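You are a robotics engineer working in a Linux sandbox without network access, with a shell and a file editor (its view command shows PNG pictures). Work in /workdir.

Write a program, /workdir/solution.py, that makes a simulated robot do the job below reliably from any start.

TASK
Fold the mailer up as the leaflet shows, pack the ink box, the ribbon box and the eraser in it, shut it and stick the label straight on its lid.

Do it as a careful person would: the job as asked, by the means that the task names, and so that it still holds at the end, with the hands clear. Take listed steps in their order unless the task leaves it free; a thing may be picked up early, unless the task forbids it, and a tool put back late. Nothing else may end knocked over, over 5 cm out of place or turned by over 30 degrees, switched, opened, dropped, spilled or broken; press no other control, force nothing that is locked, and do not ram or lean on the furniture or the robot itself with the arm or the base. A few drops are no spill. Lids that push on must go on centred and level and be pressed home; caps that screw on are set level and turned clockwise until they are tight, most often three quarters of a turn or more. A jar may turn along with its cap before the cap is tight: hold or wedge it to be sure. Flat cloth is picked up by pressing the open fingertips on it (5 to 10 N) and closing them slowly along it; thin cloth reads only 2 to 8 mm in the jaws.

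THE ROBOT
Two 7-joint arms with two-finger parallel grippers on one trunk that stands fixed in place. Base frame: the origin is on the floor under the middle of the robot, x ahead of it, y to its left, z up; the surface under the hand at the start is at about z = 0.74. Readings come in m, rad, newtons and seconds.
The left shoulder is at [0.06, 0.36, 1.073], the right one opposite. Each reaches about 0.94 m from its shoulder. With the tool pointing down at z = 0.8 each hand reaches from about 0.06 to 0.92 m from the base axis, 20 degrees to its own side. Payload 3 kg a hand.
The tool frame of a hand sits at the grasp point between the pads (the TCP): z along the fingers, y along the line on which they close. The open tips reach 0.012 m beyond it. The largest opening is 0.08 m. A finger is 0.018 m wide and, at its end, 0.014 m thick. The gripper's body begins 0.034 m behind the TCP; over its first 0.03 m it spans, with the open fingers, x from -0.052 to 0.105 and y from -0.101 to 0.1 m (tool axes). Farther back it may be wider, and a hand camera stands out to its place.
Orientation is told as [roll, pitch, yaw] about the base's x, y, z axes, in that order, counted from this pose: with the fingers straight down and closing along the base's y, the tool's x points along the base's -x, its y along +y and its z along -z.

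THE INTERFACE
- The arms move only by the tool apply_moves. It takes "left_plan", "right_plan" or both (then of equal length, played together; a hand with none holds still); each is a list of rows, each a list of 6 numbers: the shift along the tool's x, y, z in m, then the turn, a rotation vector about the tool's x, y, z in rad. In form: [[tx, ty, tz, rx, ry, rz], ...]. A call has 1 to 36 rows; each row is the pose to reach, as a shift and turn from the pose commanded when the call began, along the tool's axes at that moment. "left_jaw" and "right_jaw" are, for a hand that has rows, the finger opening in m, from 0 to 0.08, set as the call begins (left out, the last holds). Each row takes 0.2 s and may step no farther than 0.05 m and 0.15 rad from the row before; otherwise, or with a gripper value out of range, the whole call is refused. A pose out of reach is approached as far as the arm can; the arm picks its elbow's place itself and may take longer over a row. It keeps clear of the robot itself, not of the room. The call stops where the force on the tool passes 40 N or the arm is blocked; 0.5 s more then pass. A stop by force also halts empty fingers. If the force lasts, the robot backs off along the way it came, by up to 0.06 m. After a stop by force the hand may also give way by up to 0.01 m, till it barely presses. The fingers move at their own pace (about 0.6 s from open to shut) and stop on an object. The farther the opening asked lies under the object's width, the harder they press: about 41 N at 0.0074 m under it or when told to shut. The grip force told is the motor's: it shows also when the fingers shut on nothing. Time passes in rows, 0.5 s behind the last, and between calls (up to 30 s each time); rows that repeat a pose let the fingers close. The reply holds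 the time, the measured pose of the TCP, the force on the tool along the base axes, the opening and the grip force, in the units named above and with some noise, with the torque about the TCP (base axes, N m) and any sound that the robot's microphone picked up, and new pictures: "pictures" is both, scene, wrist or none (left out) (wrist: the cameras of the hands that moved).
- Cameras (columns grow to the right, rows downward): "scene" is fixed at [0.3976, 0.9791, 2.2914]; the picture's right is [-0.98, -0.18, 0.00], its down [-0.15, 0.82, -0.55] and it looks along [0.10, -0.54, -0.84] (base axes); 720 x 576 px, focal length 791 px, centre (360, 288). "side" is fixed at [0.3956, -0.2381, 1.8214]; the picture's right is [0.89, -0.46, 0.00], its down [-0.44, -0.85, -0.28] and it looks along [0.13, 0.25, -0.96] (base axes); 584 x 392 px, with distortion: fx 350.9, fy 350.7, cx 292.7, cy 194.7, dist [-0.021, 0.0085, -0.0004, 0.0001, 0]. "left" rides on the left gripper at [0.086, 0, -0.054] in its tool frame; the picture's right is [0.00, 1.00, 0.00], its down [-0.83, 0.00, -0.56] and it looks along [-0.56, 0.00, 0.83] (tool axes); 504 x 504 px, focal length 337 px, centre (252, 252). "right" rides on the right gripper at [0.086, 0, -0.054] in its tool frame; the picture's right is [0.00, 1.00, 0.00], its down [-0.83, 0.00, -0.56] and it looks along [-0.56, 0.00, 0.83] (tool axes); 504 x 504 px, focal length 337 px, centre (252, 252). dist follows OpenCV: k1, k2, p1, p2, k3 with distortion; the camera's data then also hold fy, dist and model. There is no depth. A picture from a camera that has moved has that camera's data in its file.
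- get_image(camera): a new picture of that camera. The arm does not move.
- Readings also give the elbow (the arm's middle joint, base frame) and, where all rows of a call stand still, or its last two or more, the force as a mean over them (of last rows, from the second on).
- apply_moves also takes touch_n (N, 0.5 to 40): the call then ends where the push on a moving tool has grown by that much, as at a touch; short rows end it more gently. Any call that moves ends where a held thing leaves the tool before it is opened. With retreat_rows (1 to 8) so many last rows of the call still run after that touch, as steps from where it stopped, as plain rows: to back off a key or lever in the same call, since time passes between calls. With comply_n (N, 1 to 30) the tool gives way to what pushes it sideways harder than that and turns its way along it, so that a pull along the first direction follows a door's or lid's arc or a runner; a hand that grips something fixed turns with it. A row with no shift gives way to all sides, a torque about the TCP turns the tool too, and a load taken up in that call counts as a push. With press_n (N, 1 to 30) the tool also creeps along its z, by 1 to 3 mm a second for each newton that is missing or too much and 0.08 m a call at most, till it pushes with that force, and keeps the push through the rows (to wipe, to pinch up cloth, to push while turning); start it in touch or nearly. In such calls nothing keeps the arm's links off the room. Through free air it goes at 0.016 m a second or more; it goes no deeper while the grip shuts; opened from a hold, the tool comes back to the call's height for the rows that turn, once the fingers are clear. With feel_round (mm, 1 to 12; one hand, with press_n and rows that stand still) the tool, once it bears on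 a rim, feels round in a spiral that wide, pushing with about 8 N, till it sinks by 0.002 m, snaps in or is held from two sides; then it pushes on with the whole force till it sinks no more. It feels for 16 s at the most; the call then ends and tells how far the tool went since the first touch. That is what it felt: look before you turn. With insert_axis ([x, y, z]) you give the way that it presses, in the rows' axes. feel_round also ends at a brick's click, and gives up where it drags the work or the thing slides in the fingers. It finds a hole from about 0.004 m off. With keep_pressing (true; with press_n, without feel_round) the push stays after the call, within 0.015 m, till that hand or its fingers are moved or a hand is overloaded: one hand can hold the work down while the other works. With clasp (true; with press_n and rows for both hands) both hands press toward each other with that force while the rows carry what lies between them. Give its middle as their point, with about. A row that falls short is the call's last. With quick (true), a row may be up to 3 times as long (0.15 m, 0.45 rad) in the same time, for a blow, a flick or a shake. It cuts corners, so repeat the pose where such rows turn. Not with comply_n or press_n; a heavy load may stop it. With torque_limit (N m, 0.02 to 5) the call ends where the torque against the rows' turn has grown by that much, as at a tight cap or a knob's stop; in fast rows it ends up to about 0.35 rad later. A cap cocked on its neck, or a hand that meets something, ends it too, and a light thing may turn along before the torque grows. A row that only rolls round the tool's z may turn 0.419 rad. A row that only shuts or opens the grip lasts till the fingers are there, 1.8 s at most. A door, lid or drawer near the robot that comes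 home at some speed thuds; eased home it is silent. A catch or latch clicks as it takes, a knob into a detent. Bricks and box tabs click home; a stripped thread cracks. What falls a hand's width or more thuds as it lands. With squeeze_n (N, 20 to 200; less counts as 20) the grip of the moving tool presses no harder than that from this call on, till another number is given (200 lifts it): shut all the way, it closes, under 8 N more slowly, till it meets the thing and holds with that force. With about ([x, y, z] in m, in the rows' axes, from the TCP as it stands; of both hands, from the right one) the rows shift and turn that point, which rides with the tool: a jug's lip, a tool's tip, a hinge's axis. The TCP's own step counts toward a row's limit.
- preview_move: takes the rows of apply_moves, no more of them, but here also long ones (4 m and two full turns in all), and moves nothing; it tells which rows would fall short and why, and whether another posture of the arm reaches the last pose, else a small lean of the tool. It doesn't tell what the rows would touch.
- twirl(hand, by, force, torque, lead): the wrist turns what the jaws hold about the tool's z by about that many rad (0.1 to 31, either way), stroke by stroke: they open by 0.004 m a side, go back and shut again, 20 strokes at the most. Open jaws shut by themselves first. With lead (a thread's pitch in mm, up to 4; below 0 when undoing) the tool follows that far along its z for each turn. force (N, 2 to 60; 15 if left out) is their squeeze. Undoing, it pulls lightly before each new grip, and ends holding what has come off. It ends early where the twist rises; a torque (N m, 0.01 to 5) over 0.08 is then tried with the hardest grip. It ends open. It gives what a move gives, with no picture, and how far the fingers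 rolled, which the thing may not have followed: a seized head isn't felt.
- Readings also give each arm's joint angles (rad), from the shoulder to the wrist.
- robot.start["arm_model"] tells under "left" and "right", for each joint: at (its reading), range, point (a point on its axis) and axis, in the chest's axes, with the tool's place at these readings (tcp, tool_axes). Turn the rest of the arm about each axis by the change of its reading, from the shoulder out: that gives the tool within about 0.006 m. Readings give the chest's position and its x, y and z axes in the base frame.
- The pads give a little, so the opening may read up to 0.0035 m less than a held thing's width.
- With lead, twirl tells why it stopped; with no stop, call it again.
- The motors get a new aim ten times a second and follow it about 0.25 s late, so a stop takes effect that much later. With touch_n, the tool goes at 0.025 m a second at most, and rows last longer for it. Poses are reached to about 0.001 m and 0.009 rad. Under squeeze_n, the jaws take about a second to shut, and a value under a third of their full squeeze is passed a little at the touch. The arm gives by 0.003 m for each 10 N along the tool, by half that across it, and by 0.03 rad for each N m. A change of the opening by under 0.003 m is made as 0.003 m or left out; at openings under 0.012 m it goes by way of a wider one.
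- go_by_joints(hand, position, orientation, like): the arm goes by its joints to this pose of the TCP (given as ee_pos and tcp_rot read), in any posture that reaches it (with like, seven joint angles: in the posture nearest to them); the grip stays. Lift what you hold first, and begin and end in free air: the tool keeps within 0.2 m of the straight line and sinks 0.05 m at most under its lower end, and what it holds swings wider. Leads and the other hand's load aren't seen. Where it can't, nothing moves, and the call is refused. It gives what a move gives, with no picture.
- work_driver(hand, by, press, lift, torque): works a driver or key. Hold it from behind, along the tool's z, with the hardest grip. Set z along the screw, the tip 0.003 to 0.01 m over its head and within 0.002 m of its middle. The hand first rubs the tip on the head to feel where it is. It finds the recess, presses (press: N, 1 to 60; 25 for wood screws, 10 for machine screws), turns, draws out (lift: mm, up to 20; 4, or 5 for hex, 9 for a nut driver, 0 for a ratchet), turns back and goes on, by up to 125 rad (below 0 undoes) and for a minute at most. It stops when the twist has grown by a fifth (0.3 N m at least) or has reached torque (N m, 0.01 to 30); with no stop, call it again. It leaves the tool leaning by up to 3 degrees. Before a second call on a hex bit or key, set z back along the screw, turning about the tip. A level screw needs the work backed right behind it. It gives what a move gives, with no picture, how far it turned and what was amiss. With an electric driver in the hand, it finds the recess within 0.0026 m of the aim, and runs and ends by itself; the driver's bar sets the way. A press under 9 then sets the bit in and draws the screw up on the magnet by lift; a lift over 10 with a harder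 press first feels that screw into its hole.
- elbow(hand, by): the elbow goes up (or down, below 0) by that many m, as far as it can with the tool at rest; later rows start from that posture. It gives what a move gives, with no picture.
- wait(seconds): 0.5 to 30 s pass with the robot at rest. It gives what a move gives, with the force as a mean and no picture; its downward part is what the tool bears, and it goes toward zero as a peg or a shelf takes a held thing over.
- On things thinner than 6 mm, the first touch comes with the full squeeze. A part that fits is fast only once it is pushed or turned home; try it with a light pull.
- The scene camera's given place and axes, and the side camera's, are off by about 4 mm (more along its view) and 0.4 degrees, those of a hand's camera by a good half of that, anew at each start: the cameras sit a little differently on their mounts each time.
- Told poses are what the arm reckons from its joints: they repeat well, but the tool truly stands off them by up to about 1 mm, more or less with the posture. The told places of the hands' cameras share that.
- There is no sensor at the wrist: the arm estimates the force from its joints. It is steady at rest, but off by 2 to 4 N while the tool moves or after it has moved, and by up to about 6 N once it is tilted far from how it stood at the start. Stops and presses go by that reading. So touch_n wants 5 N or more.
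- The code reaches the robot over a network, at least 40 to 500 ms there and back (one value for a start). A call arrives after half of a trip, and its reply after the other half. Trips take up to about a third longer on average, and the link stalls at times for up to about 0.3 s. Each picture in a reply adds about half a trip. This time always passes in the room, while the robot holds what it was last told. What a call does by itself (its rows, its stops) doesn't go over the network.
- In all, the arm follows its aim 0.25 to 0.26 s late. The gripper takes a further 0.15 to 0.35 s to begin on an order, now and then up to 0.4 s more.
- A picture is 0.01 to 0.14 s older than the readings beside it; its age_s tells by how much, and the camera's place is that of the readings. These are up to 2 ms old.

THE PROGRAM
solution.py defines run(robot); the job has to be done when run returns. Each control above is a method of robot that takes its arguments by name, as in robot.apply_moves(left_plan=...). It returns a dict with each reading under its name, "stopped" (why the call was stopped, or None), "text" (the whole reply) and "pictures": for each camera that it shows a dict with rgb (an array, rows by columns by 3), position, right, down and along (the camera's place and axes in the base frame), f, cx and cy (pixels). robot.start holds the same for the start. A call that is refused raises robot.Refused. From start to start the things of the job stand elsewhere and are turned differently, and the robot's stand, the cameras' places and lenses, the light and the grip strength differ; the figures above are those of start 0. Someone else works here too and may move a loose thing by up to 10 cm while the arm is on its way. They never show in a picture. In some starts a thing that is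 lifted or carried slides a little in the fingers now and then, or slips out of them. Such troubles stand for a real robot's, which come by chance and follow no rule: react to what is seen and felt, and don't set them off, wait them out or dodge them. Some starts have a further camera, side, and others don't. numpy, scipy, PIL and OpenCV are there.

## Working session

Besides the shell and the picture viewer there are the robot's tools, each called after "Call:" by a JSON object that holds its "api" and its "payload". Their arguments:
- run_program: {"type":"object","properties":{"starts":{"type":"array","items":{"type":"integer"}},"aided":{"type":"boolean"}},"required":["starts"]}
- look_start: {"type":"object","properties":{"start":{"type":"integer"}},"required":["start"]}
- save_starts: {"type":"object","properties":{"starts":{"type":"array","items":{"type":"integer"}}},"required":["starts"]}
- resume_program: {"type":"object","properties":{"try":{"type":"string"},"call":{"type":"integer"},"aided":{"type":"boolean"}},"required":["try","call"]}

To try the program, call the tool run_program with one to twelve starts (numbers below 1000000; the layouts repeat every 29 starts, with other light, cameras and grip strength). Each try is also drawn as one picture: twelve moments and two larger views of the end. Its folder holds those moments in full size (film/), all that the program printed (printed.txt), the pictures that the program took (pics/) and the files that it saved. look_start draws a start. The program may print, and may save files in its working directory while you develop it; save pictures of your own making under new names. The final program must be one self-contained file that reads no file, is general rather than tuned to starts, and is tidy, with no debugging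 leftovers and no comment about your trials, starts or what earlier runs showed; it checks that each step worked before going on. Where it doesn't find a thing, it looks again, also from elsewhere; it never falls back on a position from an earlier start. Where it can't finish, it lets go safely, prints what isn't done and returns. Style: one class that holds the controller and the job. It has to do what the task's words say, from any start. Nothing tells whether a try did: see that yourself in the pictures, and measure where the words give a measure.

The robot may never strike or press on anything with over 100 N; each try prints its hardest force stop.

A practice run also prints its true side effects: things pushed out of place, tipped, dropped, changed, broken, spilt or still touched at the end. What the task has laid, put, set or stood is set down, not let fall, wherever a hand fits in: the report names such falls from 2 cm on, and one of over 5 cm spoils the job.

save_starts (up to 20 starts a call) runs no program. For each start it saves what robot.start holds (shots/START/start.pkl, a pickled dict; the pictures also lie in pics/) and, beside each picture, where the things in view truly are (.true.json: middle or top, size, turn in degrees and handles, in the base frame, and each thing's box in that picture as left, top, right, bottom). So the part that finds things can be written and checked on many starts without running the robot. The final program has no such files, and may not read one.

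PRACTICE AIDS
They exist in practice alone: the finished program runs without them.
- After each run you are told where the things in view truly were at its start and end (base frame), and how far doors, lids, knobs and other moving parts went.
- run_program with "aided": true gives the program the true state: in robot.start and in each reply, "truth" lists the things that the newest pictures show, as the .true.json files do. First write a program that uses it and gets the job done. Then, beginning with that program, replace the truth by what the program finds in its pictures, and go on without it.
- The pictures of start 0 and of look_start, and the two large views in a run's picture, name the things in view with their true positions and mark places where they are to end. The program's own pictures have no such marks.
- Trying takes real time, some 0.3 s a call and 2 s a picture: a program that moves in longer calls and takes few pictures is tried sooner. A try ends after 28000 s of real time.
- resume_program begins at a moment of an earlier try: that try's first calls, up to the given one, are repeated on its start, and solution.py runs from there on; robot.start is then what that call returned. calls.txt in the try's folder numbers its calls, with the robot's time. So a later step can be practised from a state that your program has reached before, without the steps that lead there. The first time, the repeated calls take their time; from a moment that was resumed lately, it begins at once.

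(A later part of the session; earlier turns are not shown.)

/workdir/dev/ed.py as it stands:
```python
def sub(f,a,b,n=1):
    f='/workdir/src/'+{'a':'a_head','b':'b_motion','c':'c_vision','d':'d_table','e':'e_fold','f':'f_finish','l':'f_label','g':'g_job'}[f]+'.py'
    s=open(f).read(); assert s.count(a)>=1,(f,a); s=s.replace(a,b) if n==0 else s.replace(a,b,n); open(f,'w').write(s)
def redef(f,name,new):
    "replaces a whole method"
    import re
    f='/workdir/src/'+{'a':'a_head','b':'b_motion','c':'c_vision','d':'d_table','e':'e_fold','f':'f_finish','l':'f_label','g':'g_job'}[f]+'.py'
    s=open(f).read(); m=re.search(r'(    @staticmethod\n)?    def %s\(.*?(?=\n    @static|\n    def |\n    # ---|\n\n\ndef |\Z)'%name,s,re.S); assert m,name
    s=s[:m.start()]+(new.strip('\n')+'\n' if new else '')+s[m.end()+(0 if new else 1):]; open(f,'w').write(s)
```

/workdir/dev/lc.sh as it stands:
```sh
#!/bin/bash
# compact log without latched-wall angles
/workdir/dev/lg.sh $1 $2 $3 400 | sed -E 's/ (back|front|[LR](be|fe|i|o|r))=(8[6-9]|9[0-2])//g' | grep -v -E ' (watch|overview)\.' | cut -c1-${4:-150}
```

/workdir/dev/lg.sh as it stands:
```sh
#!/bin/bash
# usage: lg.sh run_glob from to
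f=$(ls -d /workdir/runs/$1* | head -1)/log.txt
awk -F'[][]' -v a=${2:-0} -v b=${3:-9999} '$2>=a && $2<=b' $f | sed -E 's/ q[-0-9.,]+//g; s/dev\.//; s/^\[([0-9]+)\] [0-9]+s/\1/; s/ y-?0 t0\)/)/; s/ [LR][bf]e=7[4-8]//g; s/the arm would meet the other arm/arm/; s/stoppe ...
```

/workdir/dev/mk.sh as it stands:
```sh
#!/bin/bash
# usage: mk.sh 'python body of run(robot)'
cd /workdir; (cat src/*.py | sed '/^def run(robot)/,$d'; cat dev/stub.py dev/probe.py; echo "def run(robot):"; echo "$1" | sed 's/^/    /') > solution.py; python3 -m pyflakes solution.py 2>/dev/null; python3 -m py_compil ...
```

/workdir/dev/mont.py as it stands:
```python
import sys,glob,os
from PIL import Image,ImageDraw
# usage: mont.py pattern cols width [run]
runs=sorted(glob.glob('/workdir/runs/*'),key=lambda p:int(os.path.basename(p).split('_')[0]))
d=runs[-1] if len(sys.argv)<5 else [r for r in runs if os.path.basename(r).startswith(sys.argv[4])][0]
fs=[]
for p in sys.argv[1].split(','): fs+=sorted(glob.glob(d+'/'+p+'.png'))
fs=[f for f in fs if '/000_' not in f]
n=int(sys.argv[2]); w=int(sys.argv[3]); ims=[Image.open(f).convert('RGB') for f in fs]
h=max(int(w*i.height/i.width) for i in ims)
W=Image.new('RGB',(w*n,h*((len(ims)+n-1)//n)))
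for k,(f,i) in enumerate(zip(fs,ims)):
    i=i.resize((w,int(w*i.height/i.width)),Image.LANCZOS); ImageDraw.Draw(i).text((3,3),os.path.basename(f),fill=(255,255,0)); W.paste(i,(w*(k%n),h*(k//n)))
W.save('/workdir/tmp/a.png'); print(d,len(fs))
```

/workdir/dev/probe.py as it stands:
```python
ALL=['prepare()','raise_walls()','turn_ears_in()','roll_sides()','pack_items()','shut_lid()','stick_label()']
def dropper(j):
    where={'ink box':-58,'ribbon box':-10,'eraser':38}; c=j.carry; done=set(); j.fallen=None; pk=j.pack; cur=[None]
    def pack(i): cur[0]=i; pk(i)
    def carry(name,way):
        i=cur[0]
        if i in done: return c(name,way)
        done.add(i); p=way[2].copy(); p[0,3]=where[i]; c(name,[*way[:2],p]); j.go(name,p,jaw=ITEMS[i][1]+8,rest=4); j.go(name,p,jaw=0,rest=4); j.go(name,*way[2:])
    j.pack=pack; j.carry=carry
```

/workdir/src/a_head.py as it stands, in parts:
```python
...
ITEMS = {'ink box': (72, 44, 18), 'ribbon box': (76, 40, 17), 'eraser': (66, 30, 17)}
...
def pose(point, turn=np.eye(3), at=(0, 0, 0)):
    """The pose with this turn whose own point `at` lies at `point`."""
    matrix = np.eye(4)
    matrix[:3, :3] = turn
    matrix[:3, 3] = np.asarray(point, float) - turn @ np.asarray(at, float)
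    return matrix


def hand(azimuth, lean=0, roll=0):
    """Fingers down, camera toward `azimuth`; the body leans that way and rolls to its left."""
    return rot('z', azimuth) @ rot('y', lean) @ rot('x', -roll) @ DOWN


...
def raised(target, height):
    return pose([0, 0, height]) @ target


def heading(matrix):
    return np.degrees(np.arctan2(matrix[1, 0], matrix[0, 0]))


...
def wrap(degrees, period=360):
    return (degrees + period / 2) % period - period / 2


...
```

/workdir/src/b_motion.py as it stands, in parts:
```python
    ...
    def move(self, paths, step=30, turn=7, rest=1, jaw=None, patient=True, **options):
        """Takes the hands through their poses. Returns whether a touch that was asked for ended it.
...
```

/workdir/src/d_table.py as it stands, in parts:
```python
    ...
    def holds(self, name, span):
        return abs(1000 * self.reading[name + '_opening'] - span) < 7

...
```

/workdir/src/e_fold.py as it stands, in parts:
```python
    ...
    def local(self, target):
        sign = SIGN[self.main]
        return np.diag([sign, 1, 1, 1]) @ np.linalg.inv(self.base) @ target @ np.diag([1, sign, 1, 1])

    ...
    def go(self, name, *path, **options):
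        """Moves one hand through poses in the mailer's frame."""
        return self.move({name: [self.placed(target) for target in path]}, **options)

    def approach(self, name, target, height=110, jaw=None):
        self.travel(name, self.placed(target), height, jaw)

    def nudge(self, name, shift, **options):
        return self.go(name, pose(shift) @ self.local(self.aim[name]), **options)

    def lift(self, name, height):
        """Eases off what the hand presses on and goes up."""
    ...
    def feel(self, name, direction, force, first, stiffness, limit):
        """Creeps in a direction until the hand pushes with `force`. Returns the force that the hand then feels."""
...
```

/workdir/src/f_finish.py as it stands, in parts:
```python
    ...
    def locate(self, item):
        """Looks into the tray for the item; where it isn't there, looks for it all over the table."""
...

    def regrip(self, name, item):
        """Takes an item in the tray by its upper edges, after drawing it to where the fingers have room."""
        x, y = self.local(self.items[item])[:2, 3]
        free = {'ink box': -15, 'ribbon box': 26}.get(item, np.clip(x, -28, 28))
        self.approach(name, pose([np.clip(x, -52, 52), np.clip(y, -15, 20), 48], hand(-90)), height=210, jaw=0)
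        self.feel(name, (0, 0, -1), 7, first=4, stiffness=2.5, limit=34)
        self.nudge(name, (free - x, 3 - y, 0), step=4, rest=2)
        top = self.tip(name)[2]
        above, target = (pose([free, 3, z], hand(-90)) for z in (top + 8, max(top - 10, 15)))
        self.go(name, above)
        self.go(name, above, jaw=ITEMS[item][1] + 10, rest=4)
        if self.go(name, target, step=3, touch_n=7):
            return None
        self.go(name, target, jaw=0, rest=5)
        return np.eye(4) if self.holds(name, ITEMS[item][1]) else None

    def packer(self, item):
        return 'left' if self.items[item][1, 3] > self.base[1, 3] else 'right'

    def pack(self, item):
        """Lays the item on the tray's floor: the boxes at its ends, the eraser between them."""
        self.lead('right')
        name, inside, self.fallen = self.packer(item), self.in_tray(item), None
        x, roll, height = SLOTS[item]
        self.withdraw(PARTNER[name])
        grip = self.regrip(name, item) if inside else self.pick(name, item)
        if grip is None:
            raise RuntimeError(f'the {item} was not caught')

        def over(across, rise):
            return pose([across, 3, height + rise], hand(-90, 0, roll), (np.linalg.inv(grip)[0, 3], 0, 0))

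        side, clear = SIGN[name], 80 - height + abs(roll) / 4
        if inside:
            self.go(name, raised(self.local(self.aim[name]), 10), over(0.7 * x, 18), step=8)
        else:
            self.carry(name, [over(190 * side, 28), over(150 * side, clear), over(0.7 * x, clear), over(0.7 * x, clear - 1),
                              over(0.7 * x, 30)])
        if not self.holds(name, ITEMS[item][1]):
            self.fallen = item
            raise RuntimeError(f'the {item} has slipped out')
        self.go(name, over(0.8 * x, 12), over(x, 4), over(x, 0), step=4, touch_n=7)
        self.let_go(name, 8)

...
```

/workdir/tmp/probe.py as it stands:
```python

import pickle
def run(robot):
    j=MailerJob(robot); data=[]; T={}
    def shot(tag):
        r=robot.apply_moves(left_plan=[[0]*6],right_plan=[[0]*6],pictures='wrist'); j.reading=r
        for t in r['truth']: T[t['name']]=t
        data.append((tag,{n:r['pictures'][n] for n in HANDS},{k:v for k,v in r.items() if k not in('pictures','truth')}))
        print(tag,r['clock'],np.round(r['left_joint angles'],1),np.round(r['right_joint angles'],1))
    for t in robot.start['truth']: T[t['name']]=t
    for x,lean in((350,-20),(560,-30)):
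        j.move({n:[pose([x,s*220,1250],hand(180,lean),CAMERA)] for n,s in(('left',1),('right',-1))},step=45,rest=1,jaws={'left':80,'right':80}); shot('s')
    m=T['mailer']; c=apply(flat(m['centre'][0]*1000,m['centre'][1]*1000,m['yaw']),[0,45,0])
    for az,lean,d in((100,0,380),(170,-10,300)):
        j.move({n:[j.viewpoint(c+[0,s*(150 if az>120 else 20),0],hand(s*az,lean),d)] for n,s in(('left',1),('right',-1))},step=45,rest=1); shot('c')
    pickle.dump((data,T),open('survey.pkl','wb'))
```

```bash
cd /workdir; dev/lc.sh 106_start12 456 700 135 | grep -v "withdraw\|straighten\|travel\|look\|feel" | sed -E 's/ (lid|tuck|Lw|Rw)=-?[0-9]+//g; s/the force on the tool changed by as.*/touch/' | awk 'NR<20 || /ribbon|eraser/' | head -36; grep " at " runs/106_start12/marks.txt | cut -c1-50
```

```text
456 carry.carry L(-249.6,0.0,32.2) F(0,1,-0) o43.2 M(1,-1,1) MOVED ink box [-2. -9. 26.] 2
457 carry.carry L(-57.6,2.8,82.9) F(1,-0,-0) o43.2 M(1,-1,1) MOVED ink box [   4. -193.   51.] 0
458 pack.carry L(-57.7,2.8,82.8) F(0,-0,0) o52.0 M(1,-1,1) MOVED ink box [  0.   3. -74.] 0
459 pack.carry L(-57.7,2.8,82.8) F(0,-0,0) o0.0 M(1,-1,1)
460 pack.carry L(-28.0,3.1,44.4) F(-0,0,-0) o0.0 M(1,-1,1)
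461 recover.let_go L(-28.0,3.0,44.4) F(-0,0,-0) o20.1 M(1,-1,1)
462 recover.let_go L(-28.5,3.7,114.9) F(-1,-1,0) o20.1 M(1,-1,1)
481 regrip.nudge L(-9.6,2.9,21.1) F(-2,0,5) o0.0 M(43,-3,1) MOVED mailer [ -2. -42.   0.] 0 MOVED ink box [ -3. -43.   0.] 1
482 pack.regrip L(-15.7,3.4,28.6) F(-0,0,-2) o0.0 M(43,-3,1)
483 pack.regrip L(-15.3,3.4,28.8) F(-1,0,-2) o54.2 M(21,-4,1) MOVED mailer [-1. 22.  0.] 0 MOVED ink box [-1. 22.  0.] 0
484 pack.regrip L(-15.2,3.6,28.1) F(-1,-0,0) o54.2 M(21,-4,1) STOP row 2 (left hand): touch
485 recover.let_go L(-15.2,3.6,28.4) F(-1,-0,0) o74.1 M(12,-4,1)
486 recover.let_go L(-15.3,2.9,97.7) F(-0,-1,-0) o74.3 M(12,-4,1)
503 regrip.nudge L(-7.6,4.4,21.2) F(-2,-0,6) o0.0 M(46,-3,1) MOVED mailer [ -2. -44.   0.] 0 MOVED ink box [ -2. -44.   0.] 0
504 pack.regrip L(-14.8,2.5,29.5) F(-0,0,-1) o0.0 M(45,-3,1)
505 pack.regrip L(-14.6,2.6,29.6) F(-0,0,-1) o53.6 M(22,-4,1) MOVED mailer [-1. 23.  0.] 0 MOVED ink box [-1. 23.  0.] 1
506 pack.regrip L(-14.9,3.3,21.2) F(-1,-0,0) o53.6 M(19,-5,1) STOP row 5 (left hand): touch
507 recover.let_go L(-14.9,3.2,21.2) F(-0,-0,-0) o73.6 M(9,-5,1)
508 recover.let_go L(-14.4,2.6,90.8) F(-0,-0,-1) o73.6 M(9,-5,1)
564 carry.carry L(-249.9,0.1,32.2) F(0,1,-0) o38.4 M(1,-1,1 y1 t0) MOVED ribbon box [-119.  -51.   26.] -31
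565 carry.carry L(-59.5,3.4,83.1) F(-0,0,-1) o7.5 M(1,-1,1 y1 t0) MOVED ribbon box [   3. -133.  -27.] 2 STOP row 7 (le
582 pick.drag L(-220.4,7.9,21.5) F(2,1,5) o0.0 M(1,-1,1) MOVED ribbon box [  0. 109.   0.] 0
590 carry.carry L(-249.7,-0.0,32.1) F(1,1,-1) o38.4 M(1,-1,1) MOVED ribbon box [-5. 23. 26.] -2
591 carry.carry L(29.9,3.3,45.0) F(-1,0,-2) o38.4 M(1,-1,1) MOVED ribbon box [   2. -279.   13.] 0
592 pack.pack L(42.0,3.3,15.7) F(0,-0,-1) o38.4 M(1,-1,1) MOVED ribbon box [ -1. -13. -30.] 0
608 carry.carry R(249.5,0.1,91.2) F(1,1,-2) o28.1 M(1,-0,1) MOVED eraser [56. 48. 86.] 18
609 carry.carry R(37.7,3.5,80.4) F(-0,0,-2) o28.1 M(1,-0,1) MOVED eraser [  5. 212. -11.] 1
610 pack.carry R(37.7,3.4,80.3) F(1,-0,-2) o38.1 M(1,-0,1) MOVED eraser [ -1.   0. -55.] 0
632 pack.pack R(2.0,2.4,39.0) F(-1,-0,-1) o28.1 M(-6,-3,1) MOVED eraser [ 0. 26. 12.] 0
[467] 987s ink box at [-58.   6.] 93  M(1,-1,1 y-0
[489] 1024s ink box at [-59.   6.] 93  M(2,-1,1 y-
[511] 1061s ink box at [-58.   6.] 93  M(1,-1,1 y0
[534] 1100s ink box at [-55.   6.] 95  M(1,-1,1 y-
[556] 1137s ink box at [-54.   6.] 93  M(1,-1,1 y1
[576] 1174s ribbon box at [-122.    9.] 95  M(1,-1
[598] 1217s ribbon box at [42.  3.] -90  M(1,-0,1 
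[617] 1250s eraser at [40.  8.] -89  M(-0,-0,1 y0 
[638] 1287s eraser at [4. 3.] 90  M(0,-1,1 y0 t0) 
```

```bash
cd /workdir; dev/lc.sh 106_start12 609 640 150 | grep -v "withdraw\|straighten\|travel\|look" | sed -E 's/ (lid|tuck|Lw|Rw)=-?[0-9]+//g; s/the force on the tool changed by as.*/touch/' ; ls runs/106_start12/pics | tail -4; python3 dev/mont.py 'pics/*617*,pics/*638*' 2 420 106_start12
```

```text
609 carry.carry R(37.7,3.5,80.4) F(-0,0,-2) o28.1 M(1,-0,1) MOVED eraser [  5. 212. -11.] 1
610 pack.carry R(37.7,3.4,80.3) F(1,-0,-2) o38.1 M(1,-0,1) MOVED eraser [ -1.   0. -55.] 0
611 pack.carry R(37.7,3.4,80.2) F(1,-0,-1) o0.0 M(1,-0,1)
612 pack.carry R(1.1,3.0,51.6) F(1,1,-1) o0.0 M(1,-0,1)
613 recover.let_go R(1.0,3.1,51.6) F(1,1,-1) o20.1 M(1,-0,1)
614 recover.let_go R(0.7,2.8,121.8) F(-1,-0,-2) o20.1 M(1,-0,1)
622 feel.nudge R(39.5,7.8,44.8) F(-1,1,0) o0.0 M(-0,-0,1)
623 feel.nudge R(39.7,7.3,41.6) F(-1,0,-1) o0.0 M(-0,-0,1)
624 feel.nudge R(39.7,7.3,38.9) F(-0,-1,0) o0.0 M(-0,-0,1)
625 feel.nudge R(39.4,7.6,37.0) F(0,-1,2) o0.0 M(-0,-0,1)
626 feel.nudge R(39.2,7.8,36.7) F(1,-2,7) o0.0 M(-0,-0,1)
627 regrip.nudge R(28.8,3.3,36.8) F(3,2,9) o0.0 M(-5,-3,1)
628 pack.regrip R(28.6,2.4,43.7) F(-0,2,-1) o0.0 M(-6,-3,1)
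629 pack.regrip R(28.6,2.6,44.4) F(-1,2,-1) o39.9 M(-6,-3,1)
630 pack.regrip R(28.3,2.8,27.0) F(0,0,-1) o39.9 M(-6,-3,1)
631 pack.regrip R(28.3,2.8,27.2) F(0,0,-1) o28.1 M(-6,-3,1)
632 pack.pack R(2.0,2.4,39.0) F(-1,-0,-1) o28.1 M(-6,-3,1) MOVED eraser [ 0. 26. 12.] 0
633 pack.pack R(1.2,2.9,26.9) F(0,1,-0) o28.1 M(-6,-3,1) STOP row 7 (right hand): touch
634 pack.let_go R(1.2,2.9,27.0) F(0,1,-1) o36.0 M(-6,-3,1)
635 pack.let_go R(1.3,3.2,97.0) F(0,1,-0) o36.0 M(-6,-3,1)
707_left.json
707_left.png
707_right.json
707_right.png
/workdir/runs/106_start12 2
```

```bash
cd /workdir/dev; python3 - <<'E'
from ed import *
redef('f','regrip','''
    def regrip(self, name, item):
        """Takes an item in the tray by its upper edges. One that lies against a side wall is first pried off it: the jaws
        open with one finger on its top while the other one pushes the wall away."""
        x, y = self.local(self.items[item])[:2, 3]
        if abs(x) > 36 and item != 'eraser':
            side = np.sign(x)
            self.approach(name, pose([side * min(abs(x), 54), np.clip(y, -15, 20), 34], hand(-90, 0, -6 * side)), height=210, jaw=0)
            self.feel(name, (0, 0, -1), 5, first=8, stiffness=2.5, limit=22)
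            self.nudge(name, (-18 * side, 0, 2), jaw=42, step=3, rest=4)
            self.lift(name, 60)
            self.locate(item)
        place = self.local(self.items[item])
        turn = hand(np.clip(wrap(heading(place) + 90, 180), -12, 12) - 90, 0, -np.clip(place[0, 3] / 4, -12, 12))
        target = pose([place[0, 3], np.clip(place[1, 3], -15, 20), 15], turn)
        self.approach(name, target @ pose([0, 0, -70]), height=210, jaw=ITEMS[item][1] + 9)
        self.go(name, target @ pose([0, 0, -28]), step=15, rest=0)
        self.go(name, target, step=4, touch_n=7)
        self.move({name: [self.aim[name]]}, jaw=0, rest=5)
        return pose([place[1, 3] - target[1, 3], 0, 0]) if self.holds(name, ITEMS[item][1]) else None
''')
sub('f',"return pose([place[1, 3] - target[1, 3], 0, 0]) if","return np.linalg.inv(place) @ target if")
sub('f',"self.go(name, raised(self.local(self.aim[name]), 10), over(0.7 * x, 18), step=8)","self.go(name, raised(self.local(self.aim[name]), 22), over(0.7 * x, 28), step=8)")
E
cd /workdir; sed -i "s/'ribbon box':-10/'ribbon box':48/" dev/probe.py; dev/mk.sh 'dev(robot,[dropper,"pack_items()"],resume=("104_start12",441))'
```

```text
(no output)
```

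Call:
{"api": "resume_program", "payload": {"try": "104_start12", "call": 441, "aided": true}}

```text
start 12: the program ran to its end; ended at 1234 s after 164 calls; force stops 0; side effects: mo ribbon was dropped, not set down; ribbon box was let fall 7 cm into its place; eraser was let fall 4 cm into its place; picture: runs/107_start12/film.png
truly, at the start (base frame, m): mailer middle [0.553, 0.06, 0.741], turned 76.0 degrees; ink box middle [0.443, 0.409, 0.749], turned 161.0 degrees; mailer inside top [0.549, 0.061, 0.743], turned 76.0 degrees; ribbon box middle [0.489, 0.311, 0.748], turned -142.0 degrees; eraser middle [0.404, -0.229, 0.748], turned -19.0 degrees; label middle [0.5, -0.293, 0.799], turned -63.0 degrees; label feeder middle [0.533, -0.276, 0.775], turned -63.0 degrees; mailer left front ear middle [0.602, -0.068, 0.741], turned to -0.0 degrees (shut 90.0, open 0.0); mailer right lid wing middle [0.423, 0.198, 0.741], turned to 0.0 degrees (shut 90.0, open 0.0); mailer right back ear middle [0.504, 0.188, 0.741], turned to 0.0 degrees (shut 90.0, open 0.0); mailer left inner wall middle [0.508, -0.119, 0.741], turned to -0.0 degrees (shut 90.0, open 0.0); mailer left wall top middle [0.516, -0.089, 0.741], turned to -0.0 degrees (shut 90.0, open 0.0); mailer left outer wall middle [0.523, -0.058, 0.741], turned to -0.0 degrees (shut 90.0, open 0.0); mailer right wall top middle [0.59, 0.209, 0.741], turned to -0.0 degrees (shut 90.0, open 0.0); mailer right outer wall middle [0.582, 0.178, 0.741], turned to -0.0 degrees (shut 90.0, open 0.0); mailer right inner wall middle [0.597, 0.239, 0.741], turned to -0.0 degrees (shut 90.0, open 0.0)
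truly, at the end (base frame, m): mailer middle [0.484, 0.131, 0.741], turned -88.0 degrees; ink box middle [0.482, 0.175, 0.752], turned 179.0 degrees; mailer inside top [0.488, 0.131, 0.743], turned -88.0 degrees; ribbon box middle [0.488, 0.084, 0.751], turned -178.0 degrees; eraser middle [0.482, 0.132, 0.751], turned 5.0 degrees; label middle [0.5, -0.293, 0.799], turned -63.0 degrees; mailer right lid wing middle [0.564, 0.031, 0.843], turned to -0.5 degrees (shut 90.0, open 0.0); mailer left lid wing middle [0.557, 0.236, 0.843], turned to -0.0 degrees (shut 90.0, open 0.0); mailer tuck flap middle [0.597, 0.134, 0.908], turned to -1.3 degrees (shut 90.0, open 0.0); mailer right wall top middle [0.487, 0.041, 0.799], turned to 88.6 degrees (shut 90.0, open 0.0); mailer left wall top middle [0.481, 0.221, 0.799], turned to 88.0 degrees (shut 90.0, open 0.0); mailer lid middle [0.56, 0.133, 0.842], turned to -27.7 degrees (shut 90.0, open 0.0); mailer right back ear middle [0.517, 0.042, 0.769], turned to 89.4 degrees (shut 90.0, open 0.0); mailer left back ear middle [0.511, 0.222, 0.769], turned to 89.4 degrees (shut 90.0, open 0.0); mailer right outer wall middle [0.487, 0.037, 0.77], turned to 89.5 degrees (shut 90.0, open 0.0); mailer left outer wall middle [0.481, 0.224, 0.77], turned to 89.5 degrees (shut 90.0, open 0.0)
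truly, parts that move: mailer left front ear turns from 90 (shut) to 0 (open) degrees: -0 at the start, -0 to 89.4 on the way, 89.4 at the end; mailer right lid wing turns from 90 (shut) to 0 (open) degrees: 0 at the start, -0.5 to 0 on the way, -0.5 at the end; mailer right back ear turns from 90 (shut) to 0 (open) degrees: 0 at the start, 0 to 89.4 on the way, 89.4 at the end; mailer left inner wall turns from 90 (shut) to 0 (open) degrees: -0 at the start, -0 to 91.2 on the way, 91.2 at the end; mailer left wall top turns from 90 (shut) to 0 (open) degrees: -0 at the start, -0 to 88.8 on the way, 88 at the end; mailer left outer wall turns from 90 (shut) to 0 (open) degrees: -0 at the start, -0 to 89.5 on the way, 89.5 at the end; mailer right wall top turns from 90 (shut) to 0 (open) degrees: -0 at the start, -0 to 88.7 on the way, 88.6 at the end; mailer right outer wall turns from 90 (shut) to 0 (open) degrees: -0 at the start, -0 to 89.5 on the way, 89.5 at the end
trouble: the ink box has slipped out
trouble: the ink box was not caught
trouble: the ribbon box has slipped out
trouble: the eraser has slipped out
```

```bash
cd /workdir; dev/lc.sh 107_start12 462 640 120 | grep -v "withdraw\|straighten\|travel\|look\|feel\|carry\|pick\|lift" | sed -E 's/ (lid|tuck|Lw|Rw)=-?[0-9]+//g; s/the force on the tool changed by as.*/touch/; s/MOVED //g' | head -50; grep " at " runs/107_start12/marks.txt | cut -c1-40
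```

```text
462 recover.let_go L(-28.2,3.4,114.4) F(-0,-0,0) o20.1 M(1,-1,1)
475 regrip.nudge L(-35.5,5.6,22.6) F(0,0,0) o41.8 M(-4,-0,1 y1 t0)
484 pack.regrip L(-41.2,6.1,43.1) F(1,-0,0) o52.9 M(1,-0,1 y1 t0)
485 pack.regrip L(-45.5,5.3,19.1) F(2,-0,0) o52.9 M(-3,2,1 y1 t0) STOP row 8 (left hand): the force on the tool 
486 pack.regrip L(-44.9,5.7,20.4) F(2,0,3) o0.0 M(-10,2,1 y1 t0) ink box [ 0. 16.  0.] 1
487 recover.let_go L(-45.9,5.3,19.5) F(2,0,2) o20.1 M(-14,1,1 y1 t0)
488 recover.let_go L(-45.6,5.0,89.4) F(0,-0,-0) o20.1 M(-14,1,1 y1 t0)
500 regrip.nudge L(-36.6,5.2,23.4) F(-1,-0,3) o42.7 M(0,-1,1) ink box [  1. -25.  10.] 0
509 pack.regrip L(-29.9,5.9,43.2) F(1,1,0) o53.0 M(1,-1,1 y1 t0)
510 pack.regrip L(-34.4,6.3,14.8) F(0,-0,0) o53.0 M(1,0,4 y1 t3)
511 pack.regrip L(-34.4,6.2,14.6) F(1,0,0) o43.9 M(2,3,1 y2 t0)
512 pack.pack L(-28.6,2.8,43.3) F(-0,0,-1) o43.7 M(2,3,1 y2 t0) ink box [-3. -5. 29.] -2
513 pack.pack L(-40.5,3.2,15.6) F(1,-0,0) o43.7 M(2,3,1 y2 t0) ink box [  0.  12. -27.] 0 STOP row 10 (lef
514 pack.let_go L(-40.5,3.3,15.6) F(1,-0,1) o51.7 M(2,3,1 y2 t0)
515 pack.let_go L(-40.4,3.0,85.6) F(1,1,1) o51.7 M(2,3,1 y2 t0)
532 recover.let_go L(29.5,3.0,44.7) F(1,1,-1) o20.1 M(1,-1,1)
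533 recover.let_go L(29.5,2.9,114.7) F(-1,1,-2) o20.1 M(1,-1,1)
550 regrip.nudge R(31.2,2.1,21.7) F(-1,2,2) o42.7 M(-3,0,1) ribbon box [ 0. 26. 13.] 0
558 pack.regrip R(33.3,3.4,43.3) F(-1,2,0) o49.0 M(1,-1,1)
559 pack.regrip R(38.5,3.8,15.5) F(-1,0,0) o49.0 M(1,-1,1)
560 pack.regrip R(38.4,3.7,15.5) F(-1,0,0) o38.6 M(1,-1,1)
561 pack.pack R(29.9,2.9,43.4) F(-0,0,-2) o38.6 M(1,-1,1) ribbon box [-1.  9. 28.] -1
562 pack.pack R(41.9,3.8,16.3) F(-1,2,0) o38.6 M(1,-1,1) ribbon box [  1. -12. -27.] 0 STOP row 10 (right 
563 pack.let_go R(41.9,3.8,16.3) F(-0,2,0) o46.6 M(1,-1,1)
564 pack.let_go R(42.4,3.2,86.1) F(0,1,-1) o46.6 M(1,-1,1)
582 recover.let_go R(0.5,1.9,50.1) F(-0,1,-0) o20.1 M(1,-1,1)
583 recover.let_go R(1.0,2.2,119.9) F(-0,1,-2) o20.1 M(1,-1,1)
590 pack.regrip R(35.5,8.3,42.5) F(0,-1,0) o39.4 M(0,-1,1)
591 pack.regrip R(39.6,8.5,17.0) F(0,-2,5) o39.4 M(0,-0,2)
592 pack.regrip R(39.8,7.9,17.4) F(-1,-1,6) o29.9 M(0,-0,1)
593 pack.pack R(1.2,3.3,49.6) F(0,0,-3) o29.9 M(0,-0,1) eraser [-6. 36. 32.] -1
594 pack.pack R(1.6,2.9,21.0) F(-0,1,-0) o29.9 M(0,-0,1) eraser [  0.  -1. -29.] 0
595 pack.let_go R(1.6,2.8,21.0) F(-0,1,-0) o38.1 M(-2,0,1) eraser [  0.   5. -21.] 3
596 pack.let_go R(2.0,3.0,90.9) F(-1,0,0) o38.1 M(-2,0,1)
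[467] 986s ink box at [-58.   6.] 93  M(
[481] 1010s ink box at [-47.   6.] 93  M
[492] 1030s ink box at [-59.   5.] 94  M
[506] 1053s ink box at [-34.   6.] 92  M
[519] 1077s ink box at [-41.   1.] 88  M
[538] 1111s ribbon box at [49.  3.] 90  
[556] 1145s ribbon box at [38.  3.] 91  
[568] 1166s ribbon box at [43.  2.] -91 
[586] 1199s eraser at [41.  8.] -89  M(0
[599] 1222s eraser at [-0. -2.] 93  M(0,
```

```bash
cd /workdir; ls; wc -l src/*; cat dev/mk.sh; cat dev/probe.py
```

```text
__pycache__
dev
pics
runs
shots
solution.py
src
start0
tmp
  155 src/a_head.py
  150 src/b_motion.py
  209 src/c_vision.py
  327 src/d_table.py
  371 src/e_fold.py
  199 src/f_finish.py
  157 src/f_label.py
   76 src/g_job.py
 1644 total
#!/bin/bash
# usage: mk.sh 'python body of run(robot)'
cd /workdir; (cat src/*.py | sed '/^def run(robot)/,$d'; cat dev/stub.py dev/probe.py; echo "def run(robot):"; echo "$1" | sed 's/^/    /') > solution.py; python3 -m pyflakes solution.py 2>/dev/null; python3 -m py_compile solution.py
ALL=['prepare()','raise_walls()','turn_ears_in()','roll_sides()','pack_items()','shut_lid()','stick_label()']
def dropper(j):
    where={'ink box':-58,'ribbon box':48,'eraser':38}; c=j.carry; done=set(); j.fallen=None; pk=j.pack; cur=[None]
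    def pack(i): cur[0]=i; pk(i)
    def carry(name,way):
        i=cur[0]
        if i in done: return c(name,way)
        done.add(i); p=way[2].copy(); p[0,3]=where[i]; c(name,[*way[:2],p]); j.go(name,p,jaw=ITEMS[i][1]+8,rest=4); j.go(name,p,jaw=0,rest=4); j.go(name,*way[2:])
    j.pack=pack; j.carry=carry
```

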